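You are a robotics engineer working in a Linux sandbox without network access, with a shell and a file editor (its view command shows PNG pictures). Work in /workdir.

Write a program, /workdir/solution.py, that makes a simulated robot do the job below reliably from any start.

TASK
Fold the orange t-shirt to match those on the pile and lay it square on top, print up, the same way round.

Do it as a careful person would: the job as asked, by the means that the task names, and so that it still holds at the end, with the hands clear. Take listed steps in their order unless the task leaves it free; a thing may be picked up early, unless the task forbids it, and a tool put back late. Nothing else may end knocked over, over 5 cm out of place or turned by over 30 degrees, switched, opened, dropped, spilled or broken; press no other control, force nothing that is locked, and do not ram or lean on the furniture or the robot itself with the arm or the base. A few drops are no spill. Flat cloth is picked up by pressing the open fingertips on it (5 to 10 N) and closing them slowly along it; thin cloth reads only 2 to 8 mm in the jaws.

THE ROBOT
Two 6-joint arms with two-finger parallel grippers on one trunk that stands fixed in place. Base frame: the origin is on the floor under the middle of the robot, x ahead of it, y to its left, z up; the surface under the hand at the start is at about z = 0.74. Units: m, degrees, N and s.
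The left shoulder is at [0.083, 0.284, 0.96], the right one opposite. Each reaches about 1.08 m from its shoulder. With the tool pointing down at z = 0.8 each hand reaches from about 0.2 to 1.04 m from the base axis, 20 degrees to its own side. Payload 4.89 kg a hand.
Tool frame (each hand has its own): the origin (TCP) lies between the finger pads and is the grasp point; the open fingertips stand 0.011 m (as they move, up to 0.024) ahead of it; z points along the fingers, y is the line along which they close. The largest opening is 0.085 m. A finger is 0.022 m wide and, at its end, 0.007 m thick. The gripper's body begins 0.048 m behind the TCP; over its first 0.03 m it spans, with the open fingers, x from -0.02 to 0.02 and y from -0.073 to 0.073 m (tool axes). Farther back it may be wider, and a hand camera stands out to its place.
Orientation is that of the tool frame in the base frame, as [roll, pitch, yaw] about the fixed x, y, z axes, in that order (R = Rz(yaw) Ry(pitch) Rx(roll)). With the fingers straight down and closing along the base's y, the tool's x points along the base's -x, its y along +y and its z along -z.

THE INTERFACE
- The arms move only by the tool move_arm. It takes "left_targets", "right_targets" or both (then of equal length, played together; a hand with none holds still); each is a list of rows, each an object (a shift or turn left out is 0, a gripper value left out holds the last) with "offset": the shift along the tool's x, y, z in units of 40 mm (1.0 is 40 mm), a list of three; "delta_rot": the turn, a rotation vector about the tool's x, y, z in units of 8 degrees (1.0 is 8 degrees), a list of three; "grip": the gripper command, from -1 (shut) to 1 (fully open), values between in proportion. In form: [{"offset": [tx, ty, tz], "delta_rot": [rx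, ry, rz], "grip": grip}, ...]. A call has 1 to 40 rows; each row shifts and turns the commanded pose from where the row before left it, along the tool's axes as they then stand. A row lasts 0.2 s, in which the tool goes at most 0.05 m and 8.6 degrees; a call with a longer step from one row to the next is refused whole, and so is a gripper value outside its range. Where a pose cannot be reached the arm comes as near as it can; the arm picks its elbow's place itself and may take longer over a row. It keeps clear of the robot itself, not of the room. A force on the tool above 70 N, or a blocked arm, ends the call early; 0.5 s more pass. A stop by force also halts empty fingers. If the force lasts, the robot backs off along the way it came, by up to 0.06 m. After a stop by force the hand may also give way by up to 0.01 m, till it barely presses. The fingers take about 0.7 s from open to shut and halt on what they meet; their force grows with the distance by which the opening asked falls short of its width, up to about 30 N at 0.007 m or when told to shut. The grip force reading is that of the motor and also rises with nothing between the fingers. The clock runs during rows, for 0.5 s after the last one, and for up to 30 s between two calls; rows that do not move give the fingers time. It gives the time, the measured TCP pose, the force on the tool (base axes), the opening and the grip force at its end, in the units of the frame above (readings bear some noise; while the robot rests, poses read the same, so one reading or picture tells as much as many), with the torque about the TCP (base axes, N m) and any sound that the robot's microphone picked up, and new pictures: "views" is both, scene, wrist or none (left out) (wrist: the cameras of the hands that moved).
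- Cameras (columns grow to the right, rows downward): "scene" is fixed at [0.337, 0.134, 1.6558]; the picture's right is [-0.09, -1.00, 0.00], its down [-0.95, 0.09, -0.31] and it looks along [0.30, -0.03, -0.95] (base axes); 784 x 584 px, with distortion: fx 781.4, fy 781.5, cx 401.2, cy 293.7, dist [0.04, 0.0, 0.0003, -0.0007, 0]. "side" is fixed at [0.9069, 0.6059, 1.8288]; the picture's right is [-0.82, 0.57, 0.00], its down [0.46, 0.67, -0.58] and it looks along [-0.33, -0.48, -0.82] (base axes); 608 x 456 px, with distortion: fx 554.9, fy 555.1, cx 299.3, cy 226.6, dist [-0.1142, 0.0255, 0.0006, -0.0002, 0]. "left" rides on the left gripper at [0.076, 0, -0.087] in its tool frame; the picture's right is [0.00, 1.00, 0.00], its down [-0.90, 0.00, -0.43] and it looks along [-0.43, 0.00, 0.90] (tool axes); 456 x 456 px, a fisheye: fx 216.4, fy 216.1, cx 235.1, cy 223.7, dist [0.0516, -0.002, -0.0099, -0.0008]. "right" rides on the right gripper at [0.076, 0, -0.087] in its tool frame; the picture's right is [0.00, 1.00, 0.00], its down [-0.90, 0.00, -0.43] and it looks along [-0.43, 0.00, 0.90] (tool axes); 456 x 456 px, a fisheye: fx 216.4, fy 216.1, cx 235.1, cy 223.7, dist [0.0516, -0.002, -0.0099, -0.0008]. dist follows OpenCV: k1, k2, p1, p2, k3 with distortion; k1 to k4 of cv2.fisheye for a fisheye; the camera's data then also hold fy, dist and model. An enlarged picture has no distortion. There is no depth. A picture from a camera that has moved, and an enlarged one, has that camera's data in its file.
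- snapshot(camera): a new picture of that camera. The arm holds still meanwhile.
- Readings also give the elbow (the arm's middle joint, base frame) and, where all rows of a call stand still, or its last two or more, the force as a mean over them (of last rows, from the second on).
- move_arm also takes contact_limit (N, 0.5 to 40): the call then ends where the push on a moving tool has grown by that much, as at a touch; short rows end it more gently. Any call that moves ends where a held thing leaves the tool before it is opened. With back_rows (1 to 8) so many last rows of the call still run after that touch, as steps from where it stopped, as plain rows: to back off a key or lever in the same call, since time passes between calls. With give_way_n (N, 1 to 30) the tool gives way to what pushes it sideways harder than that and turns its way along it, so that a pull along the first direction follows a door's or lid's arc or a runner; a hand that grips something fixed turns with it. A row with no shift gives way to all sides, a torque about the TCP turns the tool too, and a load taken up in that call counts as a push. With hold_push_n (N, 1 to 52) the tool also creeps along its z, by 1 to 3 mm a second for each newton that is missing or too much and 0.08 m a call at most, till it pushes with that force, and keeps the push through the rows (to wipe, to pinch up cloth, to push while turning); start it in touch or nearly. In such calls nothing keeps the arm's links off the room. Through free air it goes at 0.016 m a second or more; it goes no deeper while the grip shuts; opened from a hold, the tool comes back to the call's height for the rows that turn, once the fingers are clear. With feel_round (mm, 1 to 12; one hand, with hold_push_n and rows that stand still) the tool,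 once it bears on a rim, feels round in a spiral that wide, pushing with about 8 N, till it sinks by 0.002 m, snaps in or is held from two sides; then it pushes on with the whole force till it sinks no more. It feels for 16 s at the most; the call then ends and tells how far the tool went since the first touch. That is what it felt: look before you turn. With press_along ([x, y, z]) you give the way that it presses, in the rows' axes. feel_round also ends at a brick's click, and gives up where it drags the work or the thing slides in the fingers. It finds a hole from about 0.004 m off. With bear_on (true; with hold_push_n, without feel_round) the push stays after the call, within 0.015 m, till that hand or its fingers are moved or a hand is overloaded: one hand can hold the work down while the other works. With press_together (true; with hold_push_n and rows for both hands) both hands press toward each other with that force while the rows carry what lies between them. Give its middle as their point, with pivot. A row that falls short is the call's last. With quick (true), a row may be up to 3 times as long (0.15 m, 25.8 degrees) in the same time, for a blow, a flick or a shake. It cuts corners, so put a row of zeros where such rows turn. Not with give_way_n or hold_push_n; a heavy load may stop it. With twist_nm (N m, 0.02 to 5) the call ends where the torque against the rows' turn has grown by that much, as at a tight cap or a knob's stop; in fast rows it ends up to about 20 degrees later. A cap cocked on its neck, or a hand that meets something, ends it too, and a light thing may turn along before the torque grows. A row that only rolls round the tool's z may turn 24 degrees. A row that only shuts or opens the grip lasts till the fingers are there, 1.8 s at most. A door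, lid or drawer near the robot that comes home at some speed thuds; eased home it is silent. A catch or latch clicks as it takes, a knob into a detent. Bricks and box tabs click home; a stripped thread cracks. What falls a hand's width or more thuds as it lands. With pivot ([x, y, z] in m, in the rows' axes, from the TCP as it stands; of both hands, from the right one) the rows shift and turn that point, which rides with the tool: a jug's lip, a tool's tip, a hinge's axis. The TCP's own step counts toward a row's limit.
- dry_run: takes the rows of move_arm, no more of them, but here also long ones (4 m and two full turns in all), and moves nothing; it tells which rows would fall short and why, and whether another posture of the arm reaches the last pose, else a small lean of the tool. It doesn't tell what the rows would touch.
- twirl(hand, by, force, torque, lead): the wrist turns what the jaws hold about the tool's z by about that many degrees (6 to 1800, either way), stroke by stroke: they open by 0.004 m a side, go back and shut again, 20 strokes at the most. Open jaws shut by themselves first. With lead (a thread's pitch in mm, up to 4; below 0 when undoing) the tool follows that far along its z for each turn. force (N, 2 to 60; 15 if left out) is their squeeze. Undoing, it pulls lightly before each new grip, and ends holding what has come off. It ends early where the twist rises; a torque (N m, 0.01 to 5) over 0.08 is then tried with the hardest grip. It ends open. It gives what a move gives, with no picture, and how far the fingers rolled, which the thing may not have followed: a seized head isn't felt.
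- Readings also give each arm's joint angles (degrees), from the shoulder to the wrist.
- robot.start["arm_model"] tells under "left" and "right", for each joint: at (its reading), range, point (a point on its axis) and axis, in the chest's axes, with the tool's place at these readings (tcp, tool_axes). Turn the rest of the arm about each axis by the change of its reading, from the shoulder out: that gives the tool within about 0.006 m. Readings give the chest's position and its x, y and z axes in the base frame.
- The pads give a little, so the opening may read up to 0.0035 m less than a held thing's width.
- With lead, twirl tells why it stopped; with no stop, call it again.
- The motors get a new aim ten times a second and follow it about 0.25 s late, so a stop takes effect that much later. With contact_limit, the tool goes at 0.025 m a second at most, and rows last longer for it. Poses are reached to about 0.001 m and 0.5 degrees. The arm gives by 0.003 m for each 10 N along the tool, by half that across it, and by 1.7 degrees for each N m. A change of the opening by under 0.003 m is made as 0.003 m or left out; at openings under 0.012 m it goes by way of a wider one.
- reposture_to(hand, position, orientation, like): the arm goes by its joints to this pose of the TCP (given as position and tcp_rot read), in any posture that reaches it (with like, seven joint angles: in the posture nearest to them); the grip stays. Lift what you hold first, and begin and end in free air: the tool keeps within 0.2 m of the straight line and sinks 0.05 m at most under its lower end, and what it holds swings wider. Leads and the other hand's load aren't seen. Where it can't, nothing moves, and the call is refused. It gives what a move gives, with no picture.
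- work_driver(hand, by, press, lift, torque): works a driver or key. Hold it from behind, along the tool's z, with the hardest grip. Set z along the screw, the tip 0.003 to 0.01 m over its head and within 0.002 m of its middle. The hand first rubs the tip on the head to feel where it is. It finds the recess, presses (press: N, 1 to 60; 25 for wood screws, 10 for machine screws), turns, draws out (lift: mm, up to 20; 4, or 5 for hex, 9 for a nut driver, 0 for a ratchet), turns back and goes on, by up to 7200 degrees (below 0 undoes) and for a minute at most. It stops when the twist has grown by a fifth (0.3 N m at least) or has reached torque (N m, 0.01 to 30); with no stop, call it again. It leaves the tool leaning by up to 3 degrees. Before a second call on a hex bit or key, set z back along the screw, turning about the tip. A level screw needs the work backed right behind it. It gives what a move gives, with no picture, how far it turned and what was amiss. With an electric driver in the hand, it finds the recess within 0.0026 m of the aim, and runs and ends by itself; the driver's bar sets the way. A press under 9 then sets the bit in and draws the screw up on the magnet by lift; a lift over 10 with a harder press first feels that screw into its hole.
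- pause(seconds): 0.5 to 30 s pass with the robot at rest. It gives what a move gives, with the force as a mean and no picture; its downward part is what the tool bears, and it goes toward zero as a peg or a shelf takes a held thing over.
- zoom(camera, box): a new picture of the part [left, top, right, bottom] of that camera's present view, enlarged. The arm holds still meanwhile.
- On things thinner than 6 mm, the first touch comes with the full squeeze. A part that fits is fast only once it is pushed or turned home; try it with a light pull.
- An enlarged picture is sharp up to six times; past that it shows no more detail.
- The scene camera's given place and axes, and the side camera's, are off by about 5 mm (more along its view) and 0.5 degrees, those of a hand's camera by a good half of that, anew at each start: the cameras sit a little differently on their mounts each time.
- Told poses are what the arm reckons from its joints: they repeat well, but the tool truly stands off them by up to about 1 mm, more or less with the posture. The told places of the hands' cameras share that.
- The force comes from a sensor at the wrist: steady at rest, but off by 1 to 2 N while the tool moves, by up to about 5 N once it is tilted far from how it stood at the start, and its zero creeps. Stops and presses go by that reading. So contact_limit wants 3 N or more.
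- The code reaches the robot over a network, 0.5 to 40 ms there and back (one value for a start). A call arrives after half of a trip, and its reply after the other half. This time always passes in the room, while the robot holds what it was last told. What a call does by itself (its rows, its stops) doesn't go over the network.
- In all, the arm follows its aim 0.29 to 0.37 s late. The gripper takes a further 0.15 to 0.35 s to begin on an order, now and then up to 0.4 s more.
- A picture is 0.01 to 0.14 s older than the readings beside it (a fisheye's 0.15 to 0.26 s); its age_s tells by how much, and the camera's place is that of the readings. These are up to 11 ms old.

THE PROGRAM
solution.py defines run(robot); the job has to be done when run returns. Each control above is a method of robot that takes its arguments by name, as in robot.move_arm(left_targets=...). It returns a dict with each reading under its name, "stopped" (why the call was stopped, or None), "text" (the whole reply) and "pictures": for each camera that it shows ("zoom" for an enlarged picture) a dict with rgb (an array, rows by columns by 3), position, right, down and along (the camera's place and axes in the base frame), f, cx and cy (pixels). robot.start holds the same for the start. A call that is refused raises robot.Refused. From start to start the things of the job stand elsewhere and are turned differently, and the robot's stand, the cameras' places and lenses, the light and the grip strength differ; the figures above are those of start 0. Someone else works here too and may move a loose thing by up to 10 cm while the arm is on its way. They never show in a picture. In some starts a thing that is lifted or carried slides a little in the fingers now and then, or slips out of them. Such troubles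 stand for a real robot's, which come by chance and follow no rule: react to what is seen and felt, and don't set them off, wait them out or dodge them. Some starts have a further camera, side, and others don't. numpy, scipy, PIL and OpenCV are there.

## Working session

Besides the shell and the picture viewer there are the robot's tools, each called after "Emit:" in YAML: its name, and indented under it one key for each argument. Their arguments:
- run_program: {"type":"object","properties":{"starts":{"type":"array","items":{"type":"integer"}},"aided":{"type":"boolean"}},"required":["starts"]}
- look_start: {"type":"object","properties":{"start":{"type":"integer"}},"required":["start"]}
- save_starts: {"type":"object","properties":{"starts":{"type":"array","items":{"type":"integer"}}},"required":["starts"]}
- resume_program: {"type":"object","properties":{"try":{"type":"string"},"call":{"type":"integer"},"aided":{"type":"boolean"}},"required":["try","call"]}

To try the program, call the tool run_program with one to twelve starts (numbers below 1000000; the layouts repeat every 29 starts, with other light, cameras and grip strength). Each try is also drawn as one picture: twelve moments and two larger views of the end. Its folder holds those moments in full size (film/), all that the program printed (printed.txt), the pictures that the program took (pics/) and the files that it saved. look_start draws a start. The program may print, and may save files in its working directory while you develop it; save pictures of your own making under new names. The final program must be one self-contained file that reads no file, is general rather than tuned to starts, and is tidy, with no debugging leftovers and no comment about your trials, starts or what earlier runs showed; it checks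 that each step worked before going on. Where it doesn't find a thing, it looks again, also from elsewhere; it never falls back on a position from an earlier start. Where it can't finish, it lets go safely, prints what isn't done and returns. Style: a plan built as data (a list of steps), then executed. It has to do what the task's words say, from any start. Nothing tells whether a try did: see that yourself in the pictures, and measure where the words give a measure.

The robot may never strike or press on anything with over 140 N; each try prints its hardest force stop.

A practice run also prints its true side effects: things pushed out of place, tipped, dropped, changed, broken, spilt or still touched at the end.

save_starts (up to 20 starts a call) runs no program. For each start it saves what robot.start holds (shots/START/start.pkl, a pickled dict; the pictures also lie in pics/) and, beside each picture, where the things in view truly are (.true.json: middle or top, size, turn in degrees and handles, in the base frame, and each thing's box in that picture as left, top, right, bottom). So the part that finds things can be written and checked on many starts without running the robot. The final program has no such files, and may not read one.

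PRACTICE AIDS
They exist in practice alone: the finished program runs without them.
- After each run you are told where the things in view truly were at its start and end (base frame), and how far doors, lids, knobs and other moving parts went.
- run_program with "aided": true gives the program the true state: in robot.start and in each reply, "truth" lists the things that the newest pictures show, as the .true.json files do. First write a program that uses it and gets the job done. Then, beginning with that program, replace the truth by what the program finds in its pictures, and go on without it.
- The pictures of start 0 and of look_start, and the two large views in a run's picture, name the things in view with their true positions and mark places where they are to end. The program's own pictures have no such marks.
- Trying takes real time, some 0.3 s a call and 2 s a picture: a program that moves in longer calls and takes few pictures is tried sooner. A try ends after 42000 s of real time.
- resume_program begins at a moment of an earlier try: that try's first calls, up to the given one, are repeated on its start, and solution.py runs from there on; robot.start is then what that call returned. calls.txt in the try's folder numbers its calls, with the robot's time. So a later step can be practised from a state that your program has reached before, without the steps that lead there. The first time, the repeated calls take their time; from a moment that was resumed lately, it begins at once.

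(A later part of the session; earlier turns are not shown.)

Emit:
run_program:
  starts: [31,36,54,51,29,43,47,49,50,53,57,52]
  aided: true

```text
start 31: the program ran to its end; ended at 221 s after 125 calls; force stops 0; side effects: none; picture: runs/017_start31/film.png
truly, at the start (base frame, m): orange t-shirt middle [0.691, -0.075, 0.766], its own corners (two of the hem, then the upper outer ends) [[0.631, -0.078, 0.746], [0.672, -0.043, 0.742], [0.688, -0.11, 0.741], [0.739, 0.063, 0.747]], the middle of its top edge [0.742, -0.053, 0.742], 20% lying open; folded orange t-shirt middle [0.795, -0.507, 0.792], turned -95.0 degrees; folded orange t-shirt middle [0.799, -0.505, 0.771], turned -94.0 degrees; folded orange t-shirt middle [0.793, -0.513, 0.75], turned -97.0 degrees
truly, at the end (base frame, m): orange t-shirt middle [0.809, -0.488, 0.817], its own corners (two of the hem, then the upper outer ends) [[0.927, -0.406, 0.792], [0.885, -0.586, 0.808], [0.848, -0.502, 0.807], [0.848, -0.422, 0.818]], the middle of its top edge [0.922, -0.504, 0.796], 30% lying open
The shirt is folded and lies on the pile.

start 36: the program ran to its end; ended at 225 s after 125 calls; force stops 0; side effects: none; picture: runs/017_start36/film.png
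truly, at the start (base frame, m): orange t-shirt middle [0.776, 0.001, 0.766], its own corners (two of the hem, then the upper outer ends) [[0.731, -0.039, 0.746], [0.741, 0.014, 0.742], [0.796, -0.028, 0.741], [0.728, 0.139, 0.747]], the middle of its top edge [0.802, 0.05, 0.742], 20% lying open
truly, at the end (base frame, m): orange t-shirt middle [0.769, -0.424, 0.818], its own corners (two of the hem, then the upper outer ends) [[0.882, -0.428, 0.81], [0.823, -0.532, 0.813], [0.761, -0.452, 0.813], [0.815, -0.373, 0.821]], the middle of its top edge [0.864, -0.497, 0.802], 28% lying open
The shirt is folded and lies on the pile.

start 54: the program ran to its end; ended at 206 s after 123 calls; force stops 0; side effects: none; picture: runs/017_start54/film.png
truly, at the start (base frame, m): orange t-shirt middle [0.738, 0.009, 0.766], its own corners (two of the hem, then the upper outer ends) [[0.68, -0.005, 0.746], [0.714, 0.037, 0.742], [0.743, -0.025, 0.741], [0.76, 0.154, 0.747]], the middle of its top edge [0.784, 0.041, 0.742], 20% lying open; folded orange t-shirt middle [0.761, -0.403, 0.792], turned -99.0 degrees; folded orange t-shirt middle [0.766, -0.405, 0.771], turned -98.0 degrees; folded orange t-shirt middle [0.76, -0.412, 0.75], turned -101.0 degrees
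truly, at the end (base frame, m): orange t-shirt middle [0.768, -0.396, 0.818], its own corners (two of the hem, then the upper outer ends) [[0.882, -0.326, 0.806], [0.843, -0.465, 0.804], [0.784, -0.475, 0.825], [0.781, -0.347, 0.813]], the middle of its top edge [0.88, -0.414, 0.792], 28% lying open
The shirt is folded and lies on the pile.

start 51: the program ran to its end; ended at 188 s after 114 calls; force stops 0; side effects: none; picture: runs/017_start51/film.png
truly, at the start (base frame, m): orange t-shirt middle [0.744, -0.046, 0.766], its own corners (two of the hem, then the upper outer ends) [[0.8, -0.025, 0.746], [0.771, -0.071, 0.742], [0.735, -0.012, 0.741], [0.739, -0.192, 0.747]], the middle of its top edge [0.702, -0.082, 0.742], 21% lying open; folded orange t-shirt middle [0.72, 0.418, 0.792], turned 113.0 degrees; folded orange t-shirt middle [0.717, 0.412, 0.771], turned 114.0 degrees; folded orange t-shirt middle [0.719, 0.419, 0.75], turned 111.0 degrees
truly, at the end (base frame, m): orange t-shirt middle [0.725, 0.408, 0.815], its own corners (two of the hem, then the upper outer ends) [[0.642, 0.308, 0.809], [0.614, 0.408, 0.818], [0.698, 0.429, 0.821], [0.73, 0.352, 0.811]], the middle of its top edge [0.611, 0.357, 0.804], 28% lying open
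The shirt is folded and lies on the pile.

start 29: the program ran to its end; ended at 185 s after 99 calls; force stops 0; side effects: none; picture: runs/017_start29/film.png
truly, at the start (base frame, m): orange t-shirt middle [0.629, 0.073, 0.766], its own corners (two of the hem, then the upper outer ends) [[0.57, 0.067, 0.746], [0.609, 0.104, 0.742], [0.629, 0.038, 0.741], [0.67, 0.213, 0.747]], the middle of its top edge [0.679, 0.098, 0.742], 21% lying open; folded orange t-shirt middle [0.668, -0.303, 0.792], turned -117.0 degrees; folded orange t-shirt middle [0.674, -0.298, 0.771], turned -116.0 degrees; folded orange t-shirt middle [0.667, -0.3, 0.75], turned -118.0 degrees
truly, at the end (base frame, m): orange t-shirt middle [0.674, -0.299, 0.818], its own corners (two of the hem, then the upper outer ends) [[0.792, -0.268, 0.805], [0.745, -0.389, 0.814], [0.677, -0.328, 0.813], [0.737, -0.279, 0.811]], the middle of its top edge [0.778, -0.366, 0.792], 28% lying open
The shirt is folded and lies on the pile.

start 43: the program ran to its end; ended at 181 s after 100 calls; force stops 0; side effects: none; picture: runs/017_start43/film.png
truly, at the start (base frame, m): orange t-shirt middle [0.765, -0.073, 0.766], its own corners (two of the hem, then the upper outer ends) [[0.722, -0.114, 0.746], [0.73, -0.061, 0.742], [0.787, -0.1, 0.741], [0.711, 0.063, 0.747]], the middle of its top edge [0.789, -0.022, 0.742], 20% lying open; folded orange t-shirt middle [0.775, -0.397, 0.792], turned -74.0 degrees; folded orange t-shirt middle [0.78, -0.387, 0.771], turned -72.0 degrees; folded orange t-shirt middle [0.777, -0.392, 0.75], turned -75.0 degrees
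truly, at the end (base frame, m): orange t-shirt middle [0.782, -0.393, 0.815], its own corners (two of the hem, then the upper outer ends) [[0.864, -0.28, 0.808], [0.928, -0.414, 0.798], [0.8, -0.432, 0.821], [0.773, -0.321, 0.811]], the middle of its top edge [0.897, -0.366, 0.803], 29% lying open
The shirt is folded and lies on the pile.

start 47: the program ran to its end; ended at 173 s after 100 calls; force stops 0; side effects: none; picture: runs/017_start47/film.png
truly, at the start (base frame, m): orange t-shirt middle [0.652, -0.032, 0.766], its own corners (two of the hem, then the upper outer ends) [[0.61, -0.075, 0.746], [0.616, -0.021, 0.742], [0.674, -0.058, 0.741], [0.591, 0.102, 0.747]], the middle of its top edge [0.673, 0.02, 0.742], 20% lying open; folded orange t-shirt middle [0.657, -0.391, 0.792], turned -111.0 degrees; folded orange t-shirt middle [0.662, -0.39, 0.771], turned -110.0 degrees; folded orange t-shirt middle [0.655, -0.391, 0.75], turned -113.0 degrees
truly, at the end (base frame, m): orange t-shirt middle [0.659, -0.387, 0.817], its own corners (two of the hem, then the upper outer ends) [[0.784, -0.37, 0.809], [0.726, -0.518, 0.802], [0.672, -0.455, 0.824], [0.704, -0.314, 0.814]], the middle of its top edge [0.775, -0.426, 0.802], 29% lying open; folded orange t-shirt middle [0.657, -0.391, 0.792], turned -111.0 degrees
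The shirt is folded and lies on the pile.

start 49: the program ran to its end; ended at 175 s after 99 calls; force stops 0; side effects: none; picture: runs/017_start49/film.png
truly, at the start (base frame, m): orange t-shirt middle [0.532, 0.077, 0.766], its own corners (two of the hem, then the upper outer ends) [[0.48, 0.049, 0.746], [0.502, 0.098, 0.742], [0.546, 0.045, 0.741], [0.517, 0.223, 0.747]], the middle of its top edge [0.569, 0.12, 0.742], 21% lying open; folded orange t-shirt middle [0.626, -0.259, 0.792], turned -69.0 degrees; folded orange t-shirt middle [0.629, -0.253, 0.771], turned -68.0 degrees; folded orange t-shirt middle [0.627, -0.258, 0.75], turned -70.0 degrees
truly, at the end (base frame, m): orange t-shirt middle [0.616, -0.251, 0.815], its own corners (two of the hem, then the upper outer ends) [[0.692, -0.154, 0.813], [0.743, -0.257, 0.807], [0.657, -0.281, 0.819], [0.616, -0.196, 0.811]], the middle of its top edge [0.733, -0.206, 0.802], 28% lying open
The shirt is folded and lies on the pile.

start 50: the program ran to its end; ended at 162 s after 90 calls; force stops 0; side effects: none; picture: runs/017_start50/film.png
truly, at the start (base frame, m): orange t-shirt middle [0.779, -0.101, 0.766], its own corners (two of the hem, then the upper outer ends) [[0.831, -0.071, 0.746], [0.811, -0.12, 0.742], [0.765, -0.069, 0.741], [0.8, -0.245, 0.747]], the middle of its top edge [0.745, -0.144, 0.742], 21% lying open; folded orange t-shirt middle [0.7, 0.32, 0.792], turned 105.0 degrees; folded orange t-shirt middle [0.695, 0.309, 0.771], turned 106.0 degrees; folded orange t-shirt middle [0.698, 0.316, 0.75], turned 103.0 degrees
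truly, at the end (base frame, m): orange t-shirt middle [0.7, 0.317, 0.817], its own corners (two of the hem, then the upper outer ends) [[0.632, 0.194, 0.804], [0.614, 0.35, 0.814], [0.653, 0.34, 0.813], [0.701, 0.263, 0.813]], the middle of its top edge [0.571, 0.299, 0.787], 30% lying open
The shirt is folded and lies on the pile.

start 53: the program ran to its end; ended at 256 s after 132 calls; force stops 0; side effects: none; picture: runs/017_start53/film.png
truly, at the start (base frame, m): orange t-shirt middle [0.631, 0.002, 0.766], its own corners (two of the hem, then the upper outer ends) [[0.571, 0.003, 0.746], [0.614, 0.035, 0.742], [0.627, -0.033, 0.741], [0.688, 0.136, 0.747]], the middle of its top edge [0.683, 0.021, 0.742], 21% lying open; folded orange t-shirt middle [0.591, -0.357, 0.792], turned -76.0 degrees; folded orange t-shirt middle [0.596, -0.346, 0.771], turned -75.0 degrees; folded orange t-shirt middle [0.593, -0.353, 0.75], turned -78.0 degrees
truly, at the end (base frame, m): orange t-shirt middle [0.604, -0.353, 0.816], its own corners (two of the hem, then the upper outer ends) [[0.658, -0.236, 0.806], [0.71, -0.386, 0.809], [0.662, -0.384, 0.815], [0.606, -0.274, 0.824]], the middle of its top edge [0.72, -0.338, 0.78], 29% lying open; folded orange t-shirt middle [0.591, -0.357, 0.792], turned -76.0 degrees; folded orange t-shirt middle [0.596, -0.346, 0.771], turned -75.0 degrees
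Couldn't see that the hem lies open: the shirt hasn't come open.
The shirt is folded and lies on the pile.

start 57: the program ran to its end; ended at 172 s after 100 calls; force stops 0; side effects: none; picture: runs/017_start57/film.png
truly, at the start (base frame, m): orange t-shirt middle [0.662, 0.147, 0.766], its own corners (two of the hem, then the upper outer ends) [[0.603, 0.136, 0.746], [0.639, 0.176, 0.742], [0.665, 0.112, 0.741], [0.691, 0.29, 0.747]], the middle of its top edge [0.709, 0.176, 0.742], 20% lying open; folded orange t-shirt middle [0.653, -0.3, 0.792], turned -83.0 degrees; folded orange t-shirt middle [0.66, -0.289, 0.771], turned -82.0 degrees; folded orange t-shirt middle [0.655, -0.297, 0.75], turned -85.0 degrees
truly, at the end (base frame, m): orange t-shirt middle [0.657, -0.302, 0.817], its own corners (two of the hem, then the upper outer ends) [[0.758, -0.218, 0.805], [0.776, -0.34, 0.806], [0.69, -0.372, 0.813], [0.679, -0.235, 0.812]], the middle of its top edge [0.774, -0.293, 0.801], 28% lying open
The shirt is folded and lies on the pile.

start 52: the program ran to its end; ended at 180 s after 100 calls; force stops 0; side effects: none; picture: runs/017_start52/film.png
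truly, at the start (base frame, m): orange t-shirt middle [0.719, 0.055, 0.766], its own corners (two of the hem, then the upper outer ends) [[0.778, 0.056, 0.746], [0.736, 0.022, 0.742], [0.722, 0.09, 0.741], [0.666, -0.081, 0.747]], the middle of its top edge [0.667, 0.034, 0.742], 21% lying open; folded orange t-shirt middle [0.737, 0.377, 0.792], turned 78.0 degrees; folded orange t-shirt middle [0.732, 0.381, 0.771], turned 79.0 degrees; folded orange t-shirt middle [0.738, 0.385, 0.75], turned 77.0 degrees
truly, at the end (base frame, m): orange t-shirt middle [0.731, 0.369, 0.817], its own corners (two of the hem, then the upper outer ends) [[0.641, 0.335, 0.809], [0.658, 0.423, 0.81], [0.689, 0.381, 0.816], [0.676, 0.306, 0.814]], the middle of its top edge [0.607, 0.392, 0.783], 27% lying open
The shirt is folded and lies on the pile.
```

```bash
cd /workdir; for d in runs/017_start*; do echo $d; grep -E "bundle \[|stack rise|pushed|SETBACK|OFF" $d/log.txt | cut -c1-170; done; python3 dev/fin.py 017 4 420
```

```text
runs/017_start29
     bundle [0.112, -0.095, 0.011, 0.233]
     stack rise 0.028 gear [-0.014, -0.031] turn -2.0 out [0.007, 0.009, 0.012, -0.007]
SETBACK check_stack the shirt doesn't lie square on the pile None
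runs/017_start31
     pushed [0.023, 0.219] [0.015, 0.211] 6.0
     bundle [0.106, -0.117, 0.016, 0.234]
     stack rise 0.03 gear [0.004, -0.034] turn -3.5 out [0.012, 0.026, 0.014, -0.006]
SETBACK check_stack the shirt doesn't lie square on the pile None
     pushed [-0.0, -0.211] [-0.007, -0.198] -7.0
     stack rise 0.03 gear [0.006, -0.03] turn -2.5 out [0.013, 0.023, 0.01, -0.003]
SETBACK check_stack the shirt doesn't lie square on the pile None
runs/017_start36
     pushed [-0.107, 0.054] [-0.108, 0.056] 0.0
     bundle [0.112, -0.102, 0.015, 0.228]
     stack rise 0.034 gear [-0.024, -0.021] turn -7.5 out [0.001, 0.024, 0.011, -0.003]
     pushed [0.108, -0.055] [0.101, -0.046] 1.5
     stack rise 0.036 gear [-0.022, -0.018] turn -7.5 out [0.002, 0.023, 0.007, 0.0]
runs/017_start43
     bundle [0.118, -0.096, 0.017, 0.231]
     stack rise 0.03 gear [-0.016, -0.022] turn -1.0 out [0.014, 0.015, 0.019, -0.006]
runs/017_start47
     bundle [0.11, -0.099, 0.011, 0.229]
     stack rise 0.03 gear [-0.002, -0.023] turn 3.0 out [0.008, 0.017, 0.016, -0.003]
runs/017_start49
     bundle [0.11, -0.104, 0.011, 0.244]
     stack rise 0.032 gear [0.001, -0.018] turn -1.0 out [0.011, 0.007, 0.01, 0.005]
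runs/017_start50
     bundle [0.096, -0.114, 0.018, 0.248]
     stack rise 0.034 gear [0.013, -0.036] turn -4.5 out [0.018, 0.004, 0.01, 0.004]
SETBACK check_stack the shirt doesn't lie square on the pile None
runs/017_start51
     pushed [-0.028, -0.012] [-0.026, -0.017] 2.0
     bundle [0.096, -0.11, 0.006, 0.246]
     stack rise 0.032 gear [0.01, -0.013] turn 0.0 out [0.007, 0.003, 0.009, 0.009]
     pushed [0.028, 0.013] [0.019, 0.004] -1.5
     stack rise 0.03 gear [0.013, -0.009] turn 0.0 out [0.009, 0.001, 0.005, 0.012]
runs/017_start52
     bundle [0.099, -0.103, 0.02, 0.252]
     stack rise 0.032 gear [-0.001, -0.041] turn 0.5 out [0.003, 0.003, 0.015, -0.005]
SETBACK check_stack the shirt doesn't lie square on the pile None
runs/017_start53
SETBACK see_hem the shirt hasn't come open take a tip
     bundle [0.119, -0.1, 0.015, 0.25]
     stack rise 0.039 gear [-0.017, -0.043] turn -3.5 out [0.013, 0.022, 0.017, -0.008]
SETBACK check_stack the shirt doesn't lie square on the pile None
runs/017_start54
     pushed [-0.049, 0.008] [-0.048, 0.007] -0.5
     bundle [0.117, -0.102, 0.012, 0.23]
     stack rise 0.038 gear [-0.006, -0.038] turn -1.0 out [0.015, 0.007, 0.015, -0.006]
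SETBACK check_stack the shirt doesn't lie square on the pile None
     pushed [0.048, -0.008] [0.044, -0.004] 0.5
     stack rise 0.042 gear [-0.005, -0.034] turn 0.5 out [0.017, 0.008, 0.014, -0.002]
SETBACK check_stack the shirt doesn't lie square on the pile None
runs/017_start57
     bundle [0.109, -0.101, 0.001, 0.242]
     stack rise 0.028 gear [-0.01, -0.024] turn -2.0 out [-0.003, 0.021, 0.015, -0.005]
```

View /workdir/view/a.jpg

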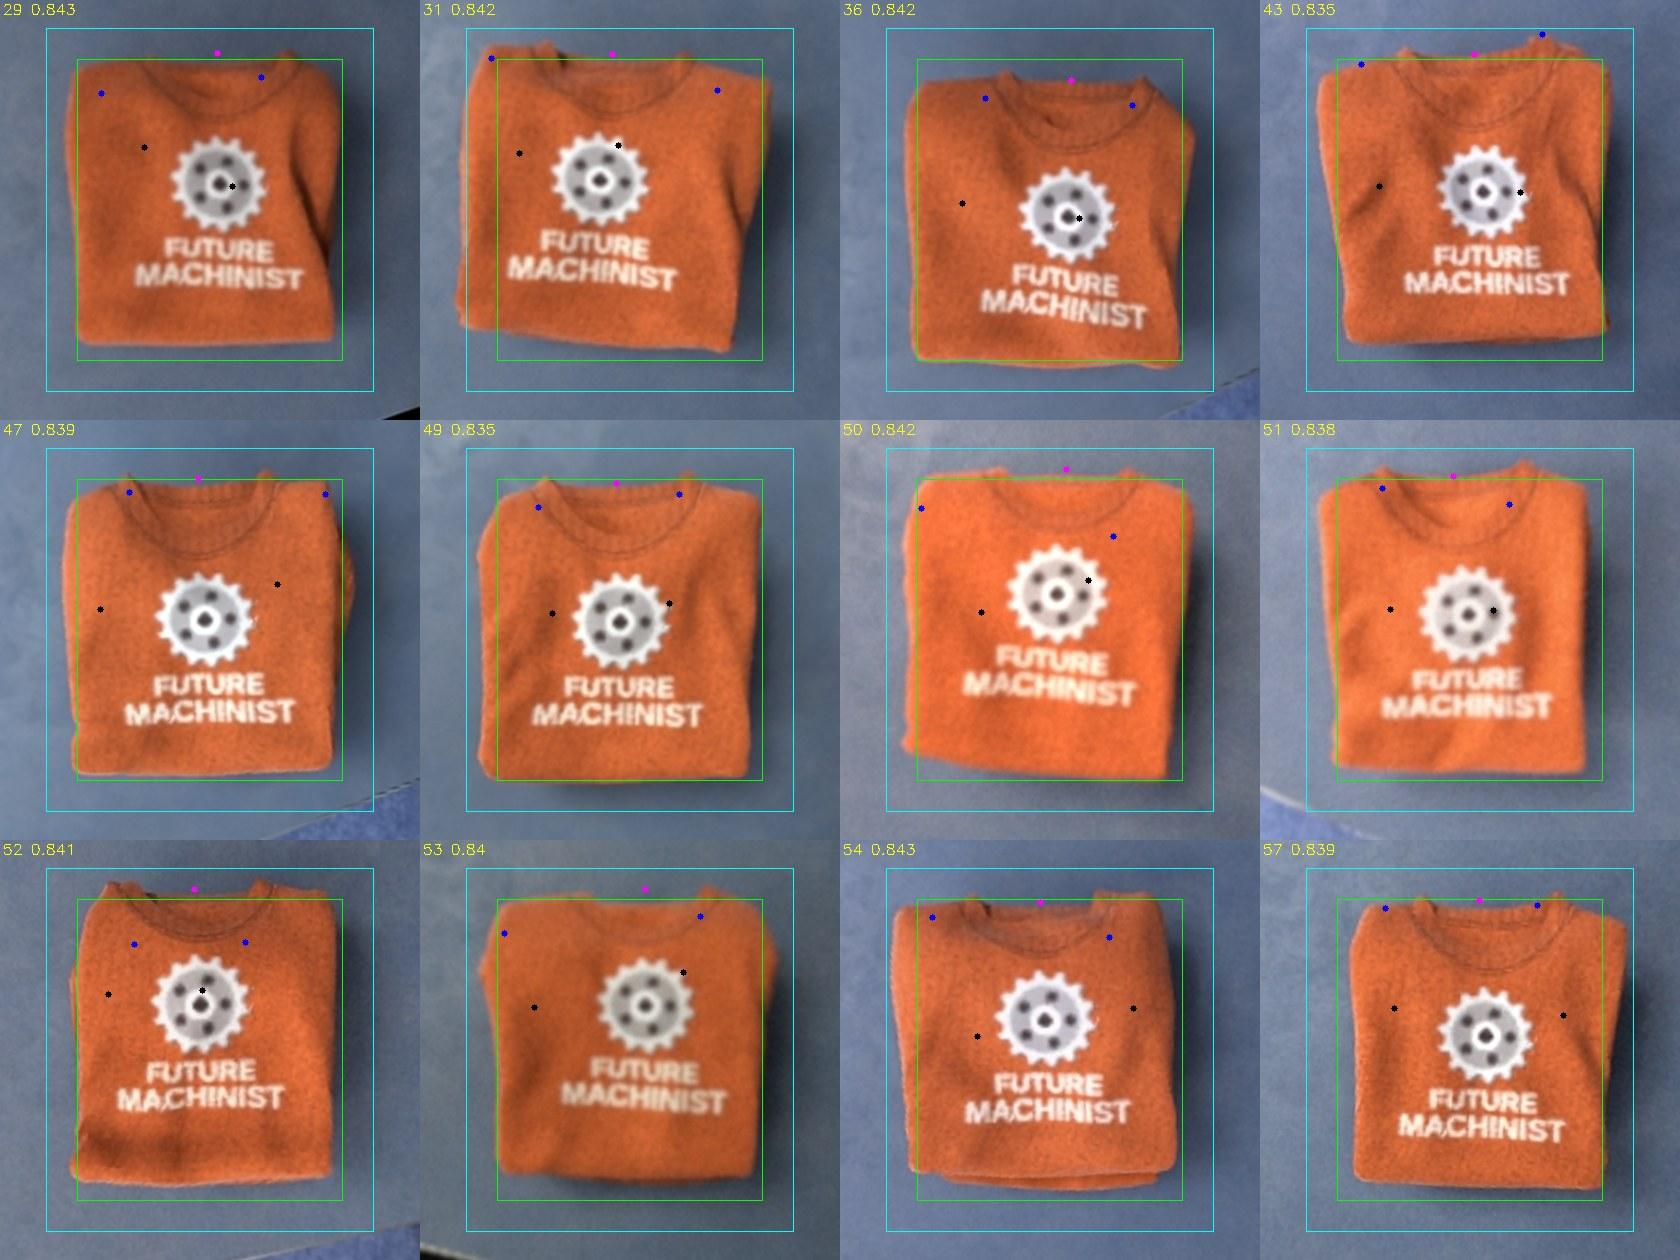

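```bash
cd /workdir; cat dev/side.py; cat dev/fin.py; ls runs/017_start53 runs/017_start53/film; ls runs/017_start53/pics | tail
```

```text
"""side.py size half ROUND_startN:n,n,.. : pictures cropped round the pile (or TCP with AT=tcp)"""
import sys,cv2,numpy as np,json,re,glob
S,H=int(sys.argv[1]),float(sys.argv[2]); rows=[]
for a in sys.argv[3:]:
  d,fs=a.split(':'); D=f'/workdir/runs/{d}'; L=open(D+'/log.txt').read(); m=re.search(r'\]\] pile (\[.*?\])',L); P=np.array(eval(m[1])+[.88]); row=[]
  if fs.startswith('-'): fs=[f.split('/')[-1][:-4] for f in sorted(glob.glob(D+'/pics/*_side.png'))[int(fs):]]
  else: fs=[f if '_' in f else f'{int(f):03d}_side' for f in fs.split(',')]
  for f in fs:
    im=cv2.imread(f'{D}/pics/{f}.png'); c=json.load(open(f'{D}/pics/{f}.json')); r=P-c['position']; z=r@c['along']; x,y=c['cx']+c['f']*(r@c['right'])/z,c['cy']+c['f']*(r@c['down'])/z; h=int(H*c['f']/z)
    o=cv2.resize(cv2.getRectSubPix(im,(2*h,2*h),(float(x),float(y))),(S,S),interpolation=cv2.INTER_CUBIC); cv2.putText(o,d.split('start')[1]+' '+f,(2,13),0,.45,(0,255,255),1); row.append(o)
  rows.append(row)
n=max(map(len,rows)); cv2.imwrite('/workdir/view/a.jpg',np.vstack([np.hstack(r+[r[0]*0]*(n-len(r))) for r in rows]),[1,85])
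"""fin.py ROUND cols size starts..: last wrist picture in the true pile frame (collar up), 1 cm ticks"""
import sys,glob,json,re,cv2,numpy as np,pickle
sys.path.insert(0,'/workdir/dev'); from h1 import *
def truepile(n):
    T=json.load(open(glob.glob(f'/workdir/shots/{int(n)%29}/pics/*scene.true.json')[0]))
    T=[t for f in glob.glob(f'/workdir/shots/{int(n)%29}/pics/*.true.json') for t in (lambda x:x if isinstance(x,list) else x['things'])(json.load(open(f))) if t['name'].startswith('folded')]
    return max(T,key=lambda t:(t.get('middle') or t.get('centre'))[2])
if __name__=='__main__':
  R,cols,S=sys.argv[1],int(sys.argv[2]),int(sys.argv[3]); ims=[]
  for n in sys.argv[4:] or sorted([d.split('start')[1] for d in glob.glob(f'/workdir/runs/{R}_start*')],key=int):
    d=f'/workdir/runs/{R}_start{n}'; t=truepile(n); c=np.array((t.get('middle') or t.get('centre'))[:2]); fr=Frame(c,t['yaw']-90)
    p=load(sorted(glob.glob(d+'/pics/*_left.png')+glob.glob(d+'/pics/*_right.png'))[-1]); H=.17
    g=(np.arange(S)+.5)/S*2*H-H; V,U=np.meshgrid(g,g,indexing='ij'); right=direction_of(fr.angle+90)
    xy=c+U[...,None]*right+V[...,None]*fr.along; col,row,_=project(p,np.dstack([xy,np.full((S,S),.812)]))
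    im=cv2.remap(np.ascontiguousarray(p['rgb'][...,::-1]),col.astype('f4'),row.astype('f4'),cv2.INTER_CUBIC); px=lambda u,v:(int((u+H)/2/H*S),int((v+H)/2/H*S))
    cv2.rectangle(im,px(-.1075,-.122),px(.1075,.122),(0,255,0),1); cv2.rectangle(im,px(-.1325,-.147),px(.1325,.147),(255,255,0),1)
    m=re.findall(r'tee (\[\[.*\]\]) (\[.*?\]) (\S+)',open(d+'/log.txt').read())
    if m:
        for k,q in enumerate(eval(m[-1][0])+[eval(m[-1][1])]): w=np.array(q[:2])-c; cv2.circle(im,px(w@right,w@fr.along),3,[(255,0,0),(255,0,0),(0,0,0),(0,0,0),(255,0,255)][k],-1)
    cv2.putText(im,f'{n} '+(m[-1][2] if m else ''),(2,14),0,.5,(0,255,255),1); ims.append(im)
  ims+=[ims[0]*0]*(-len(ims)%cols); cv2.imwrite('/workdir/view/a.jpg',np.vstack([np.hstack(ims[i:i+cols]) for i in range(0,len(ims),cols)]),[1,88])
runs/017_start53:
calls.txt
film
film.png
log.txt
m007_survey.png
m009_take_tip.png
m017_take_opposite_tip.png
m027_see_hem.png
m038_see_hem.png
m041_take_tip.png
m050_take_opposite_tip.png
m060_see_hem.png
m070_check_flat.png
m072_fold_first_side.png
m085_fold_second_side.png
m098_even_sides.png
m100_fold_hem.png
m112_take_bundle.png
m999_stack.png
pics
printed.txt
solution.py

runs/017_start53/film:
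00_0s.png
01_37s.png
02_84s.png
03_116s.png
04_156s.png
05_170s.png
06_193s.png
07_211s.png
08_221s.png
09_234s.png
10_244s.png
11_256s.png
129_right.json
129_right.png
129_scene.json
129_scene.png
130_side.json
130_side.png
132_right.json
132_right.png
134_right.json
134_right.png
```

View /workdir/runs/017_start53/film.png

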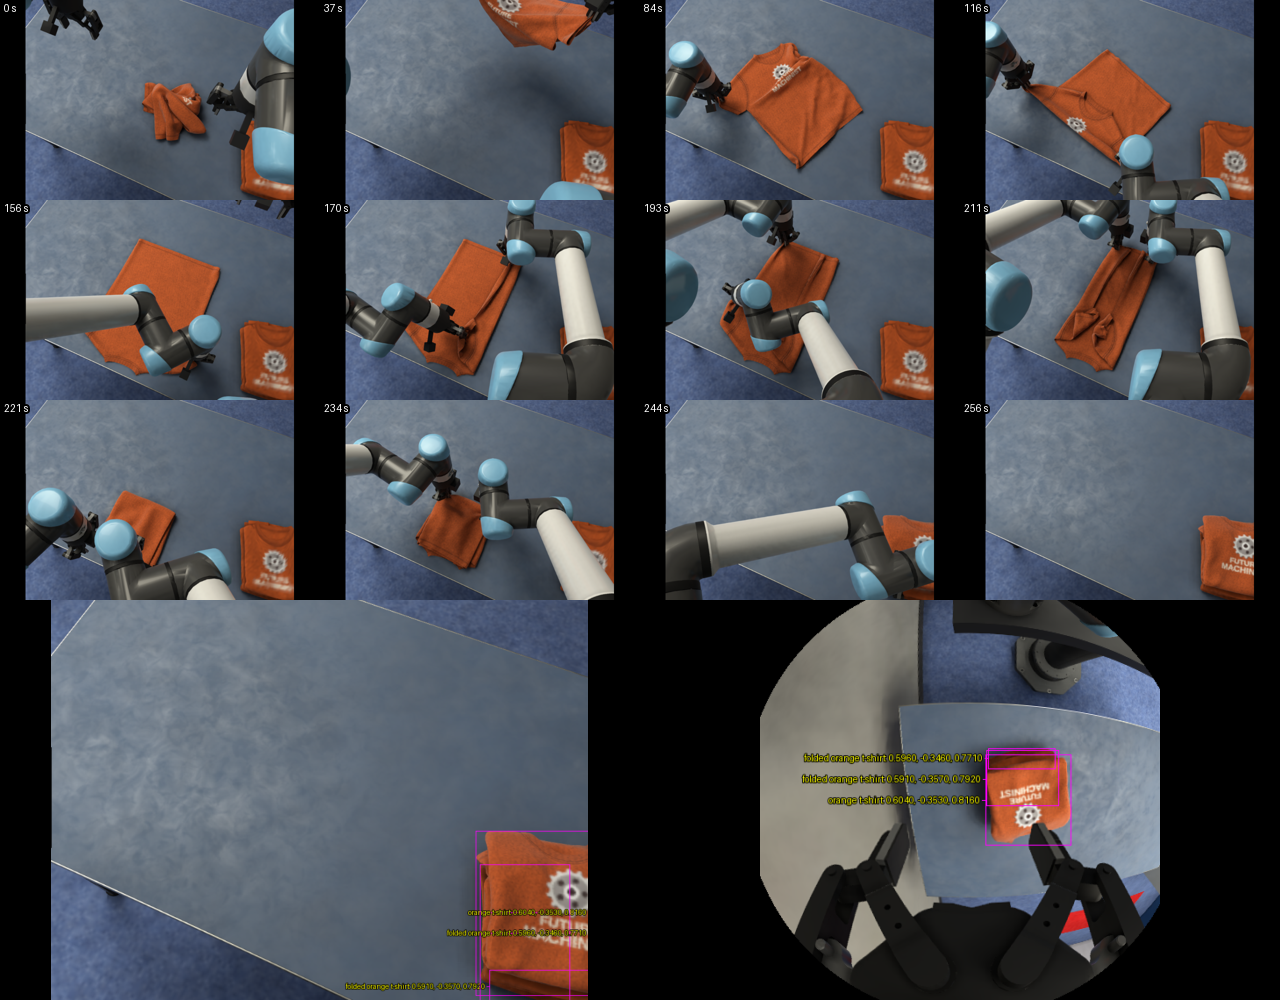

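```bash
cd /workdir; for n in 29 31 36 43 47 49 50 51 52 53 54 57; do echo -n "$n:$(ls runs/017_start$n/pics/*_side.png 2>/dev/null | wc -l) "; done; python3 dev/side.py 280 .24 017_start53:-6 017_start52:-6 017_start50:-6 017_start49:-6 017_start54:-6
```

```text
29:7 31:7 36:7 43:7 47:7 49:7 50:7 51:7 52:7 53:7 54:7 57:7 
```

View /workdir/view/a.jpg

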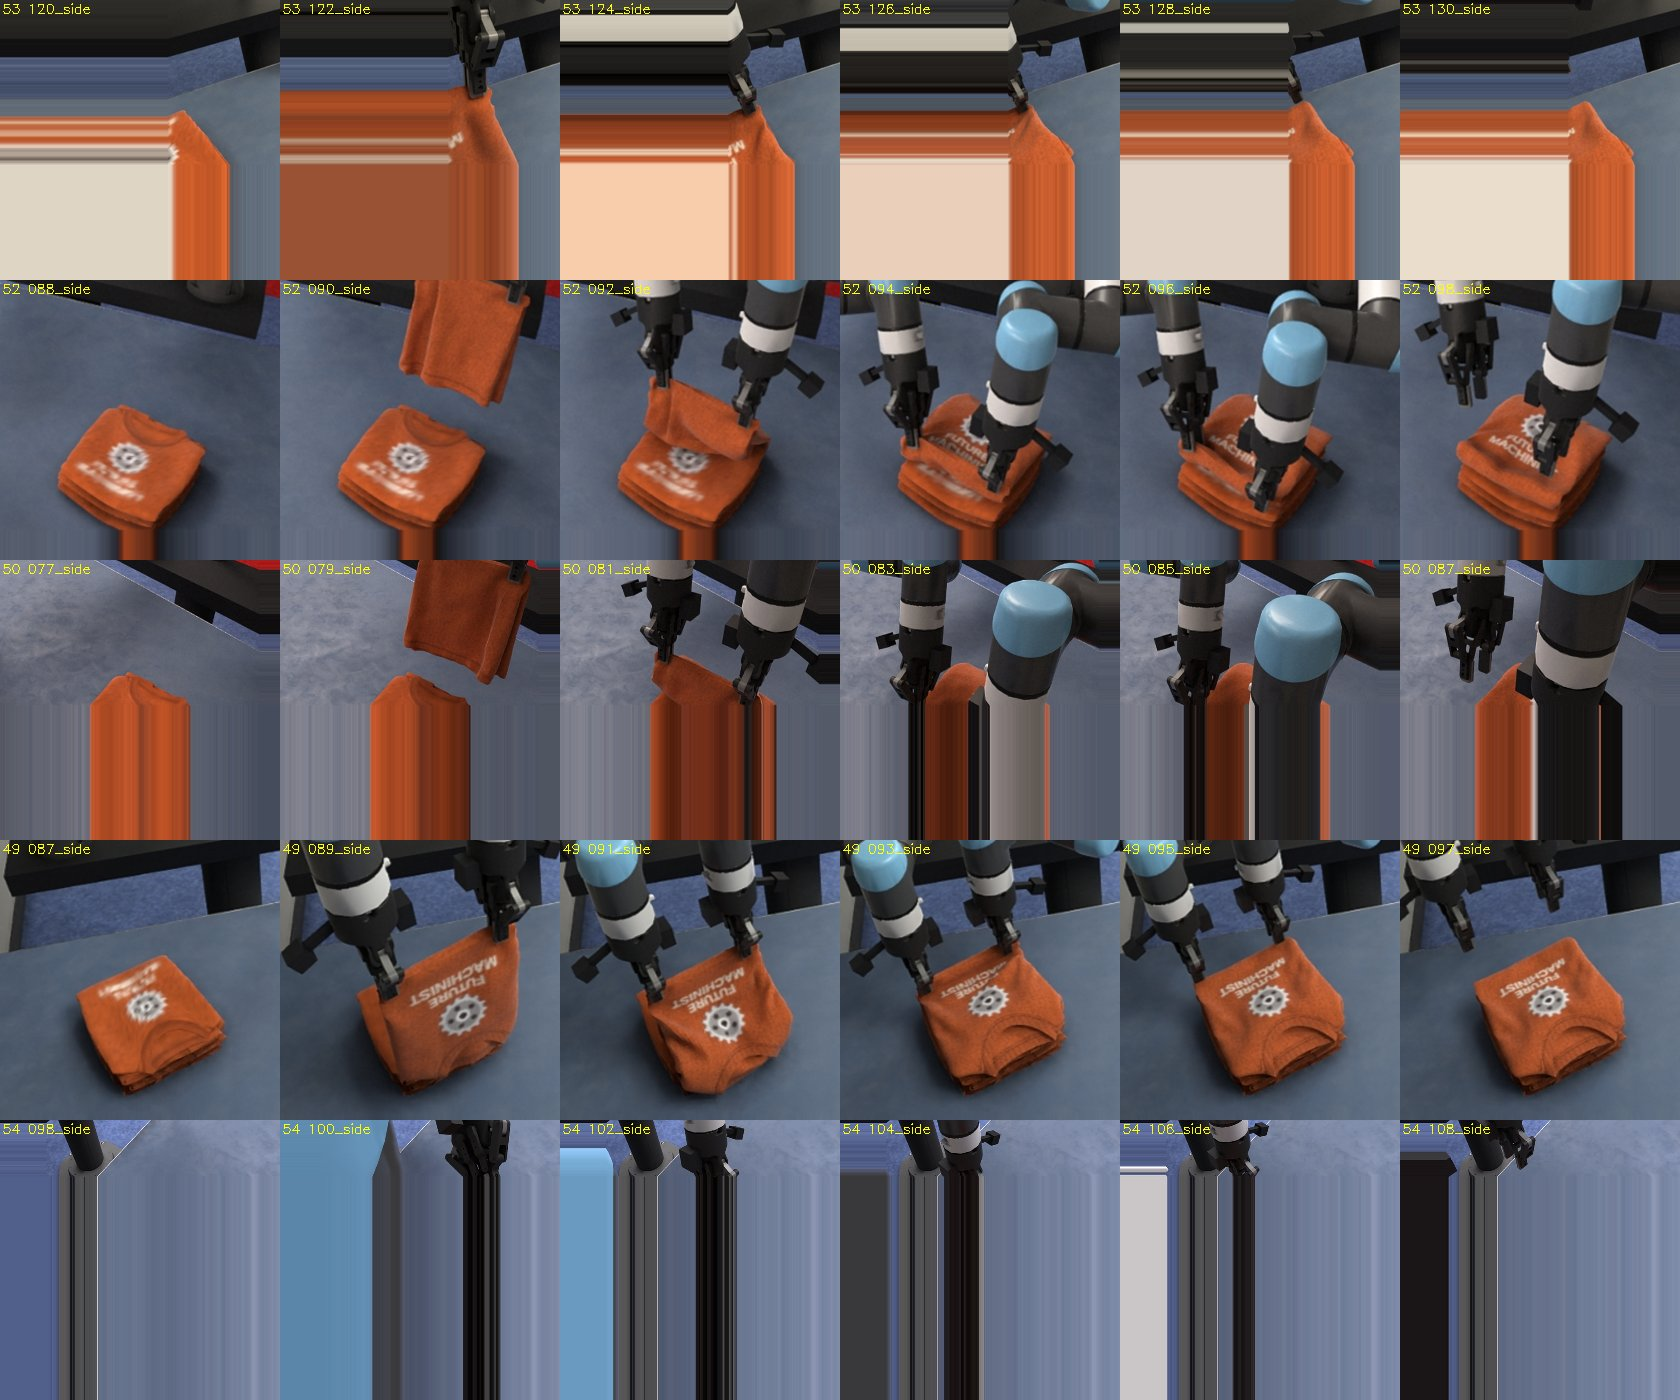

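```bash
cd /workdir; cat dev/maps.py; PAT='m*check_flat.png,m*fold_second*.png,m*fold_hem.png,m*bundle.png,m999*' python3 dev/maps.py 017 5 330 31 36 43 50
```

```text
"""maps.py ROUND [cols] [size] [starts..]: the maps of each try in a row"""
import sys,glob,cv2,numpy as np,os
R=sys.argv[1]; cols=int(sys.argv[2]); S=int(sys.argv[3]); rows=[]; pat=os.environ.get('PAT','m*.png'); crop=int(os.environ.get('CROP',45))
ds=[glob.glob(f'/workdir/runs/{R}_start{n}')[0] for n in sys.argv[4:]] or sorted(glob.glob(f'/workdir/runs/{R}_start*'),key=lambda s:int(s.split('start')[1]))
ims=[]
for d in ds:
    F=sorted(sum([glob.glob(d+'/'+p) for p in pat.split(',')],[])); F=[f for f in F if 'survey' not in f]; row=[]
    for f in F[:cols if not os.environ.get('FLOW') else None]:
        im=cv2.imread(f); im=cv2.resize(im[crop:-crop or None,crop:-crop or None],(S,S),interpolation=cv2.INTER_AREA if S<360 else cv2.INTER_CUBIC); cv2.putText(im,d.split('start')[1]+' '+os.path.basename(f)[1:-4],(2,12),0,.42,(0,255,255),1); row.append(im)
    ims+=row if os.environ.get('FLOW') else row+[np.zeros((S,S,3),'u1')]*(cols-len(row))
ims+=[ims[0]*0]*(-len(ims)%cols)
cv2.imwrite('/workdir/view/a.jpg',np.vstack([np.hstack(ims[i:i+cols]) for i in range(0,len(ims),cols)]),[1,85])
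```

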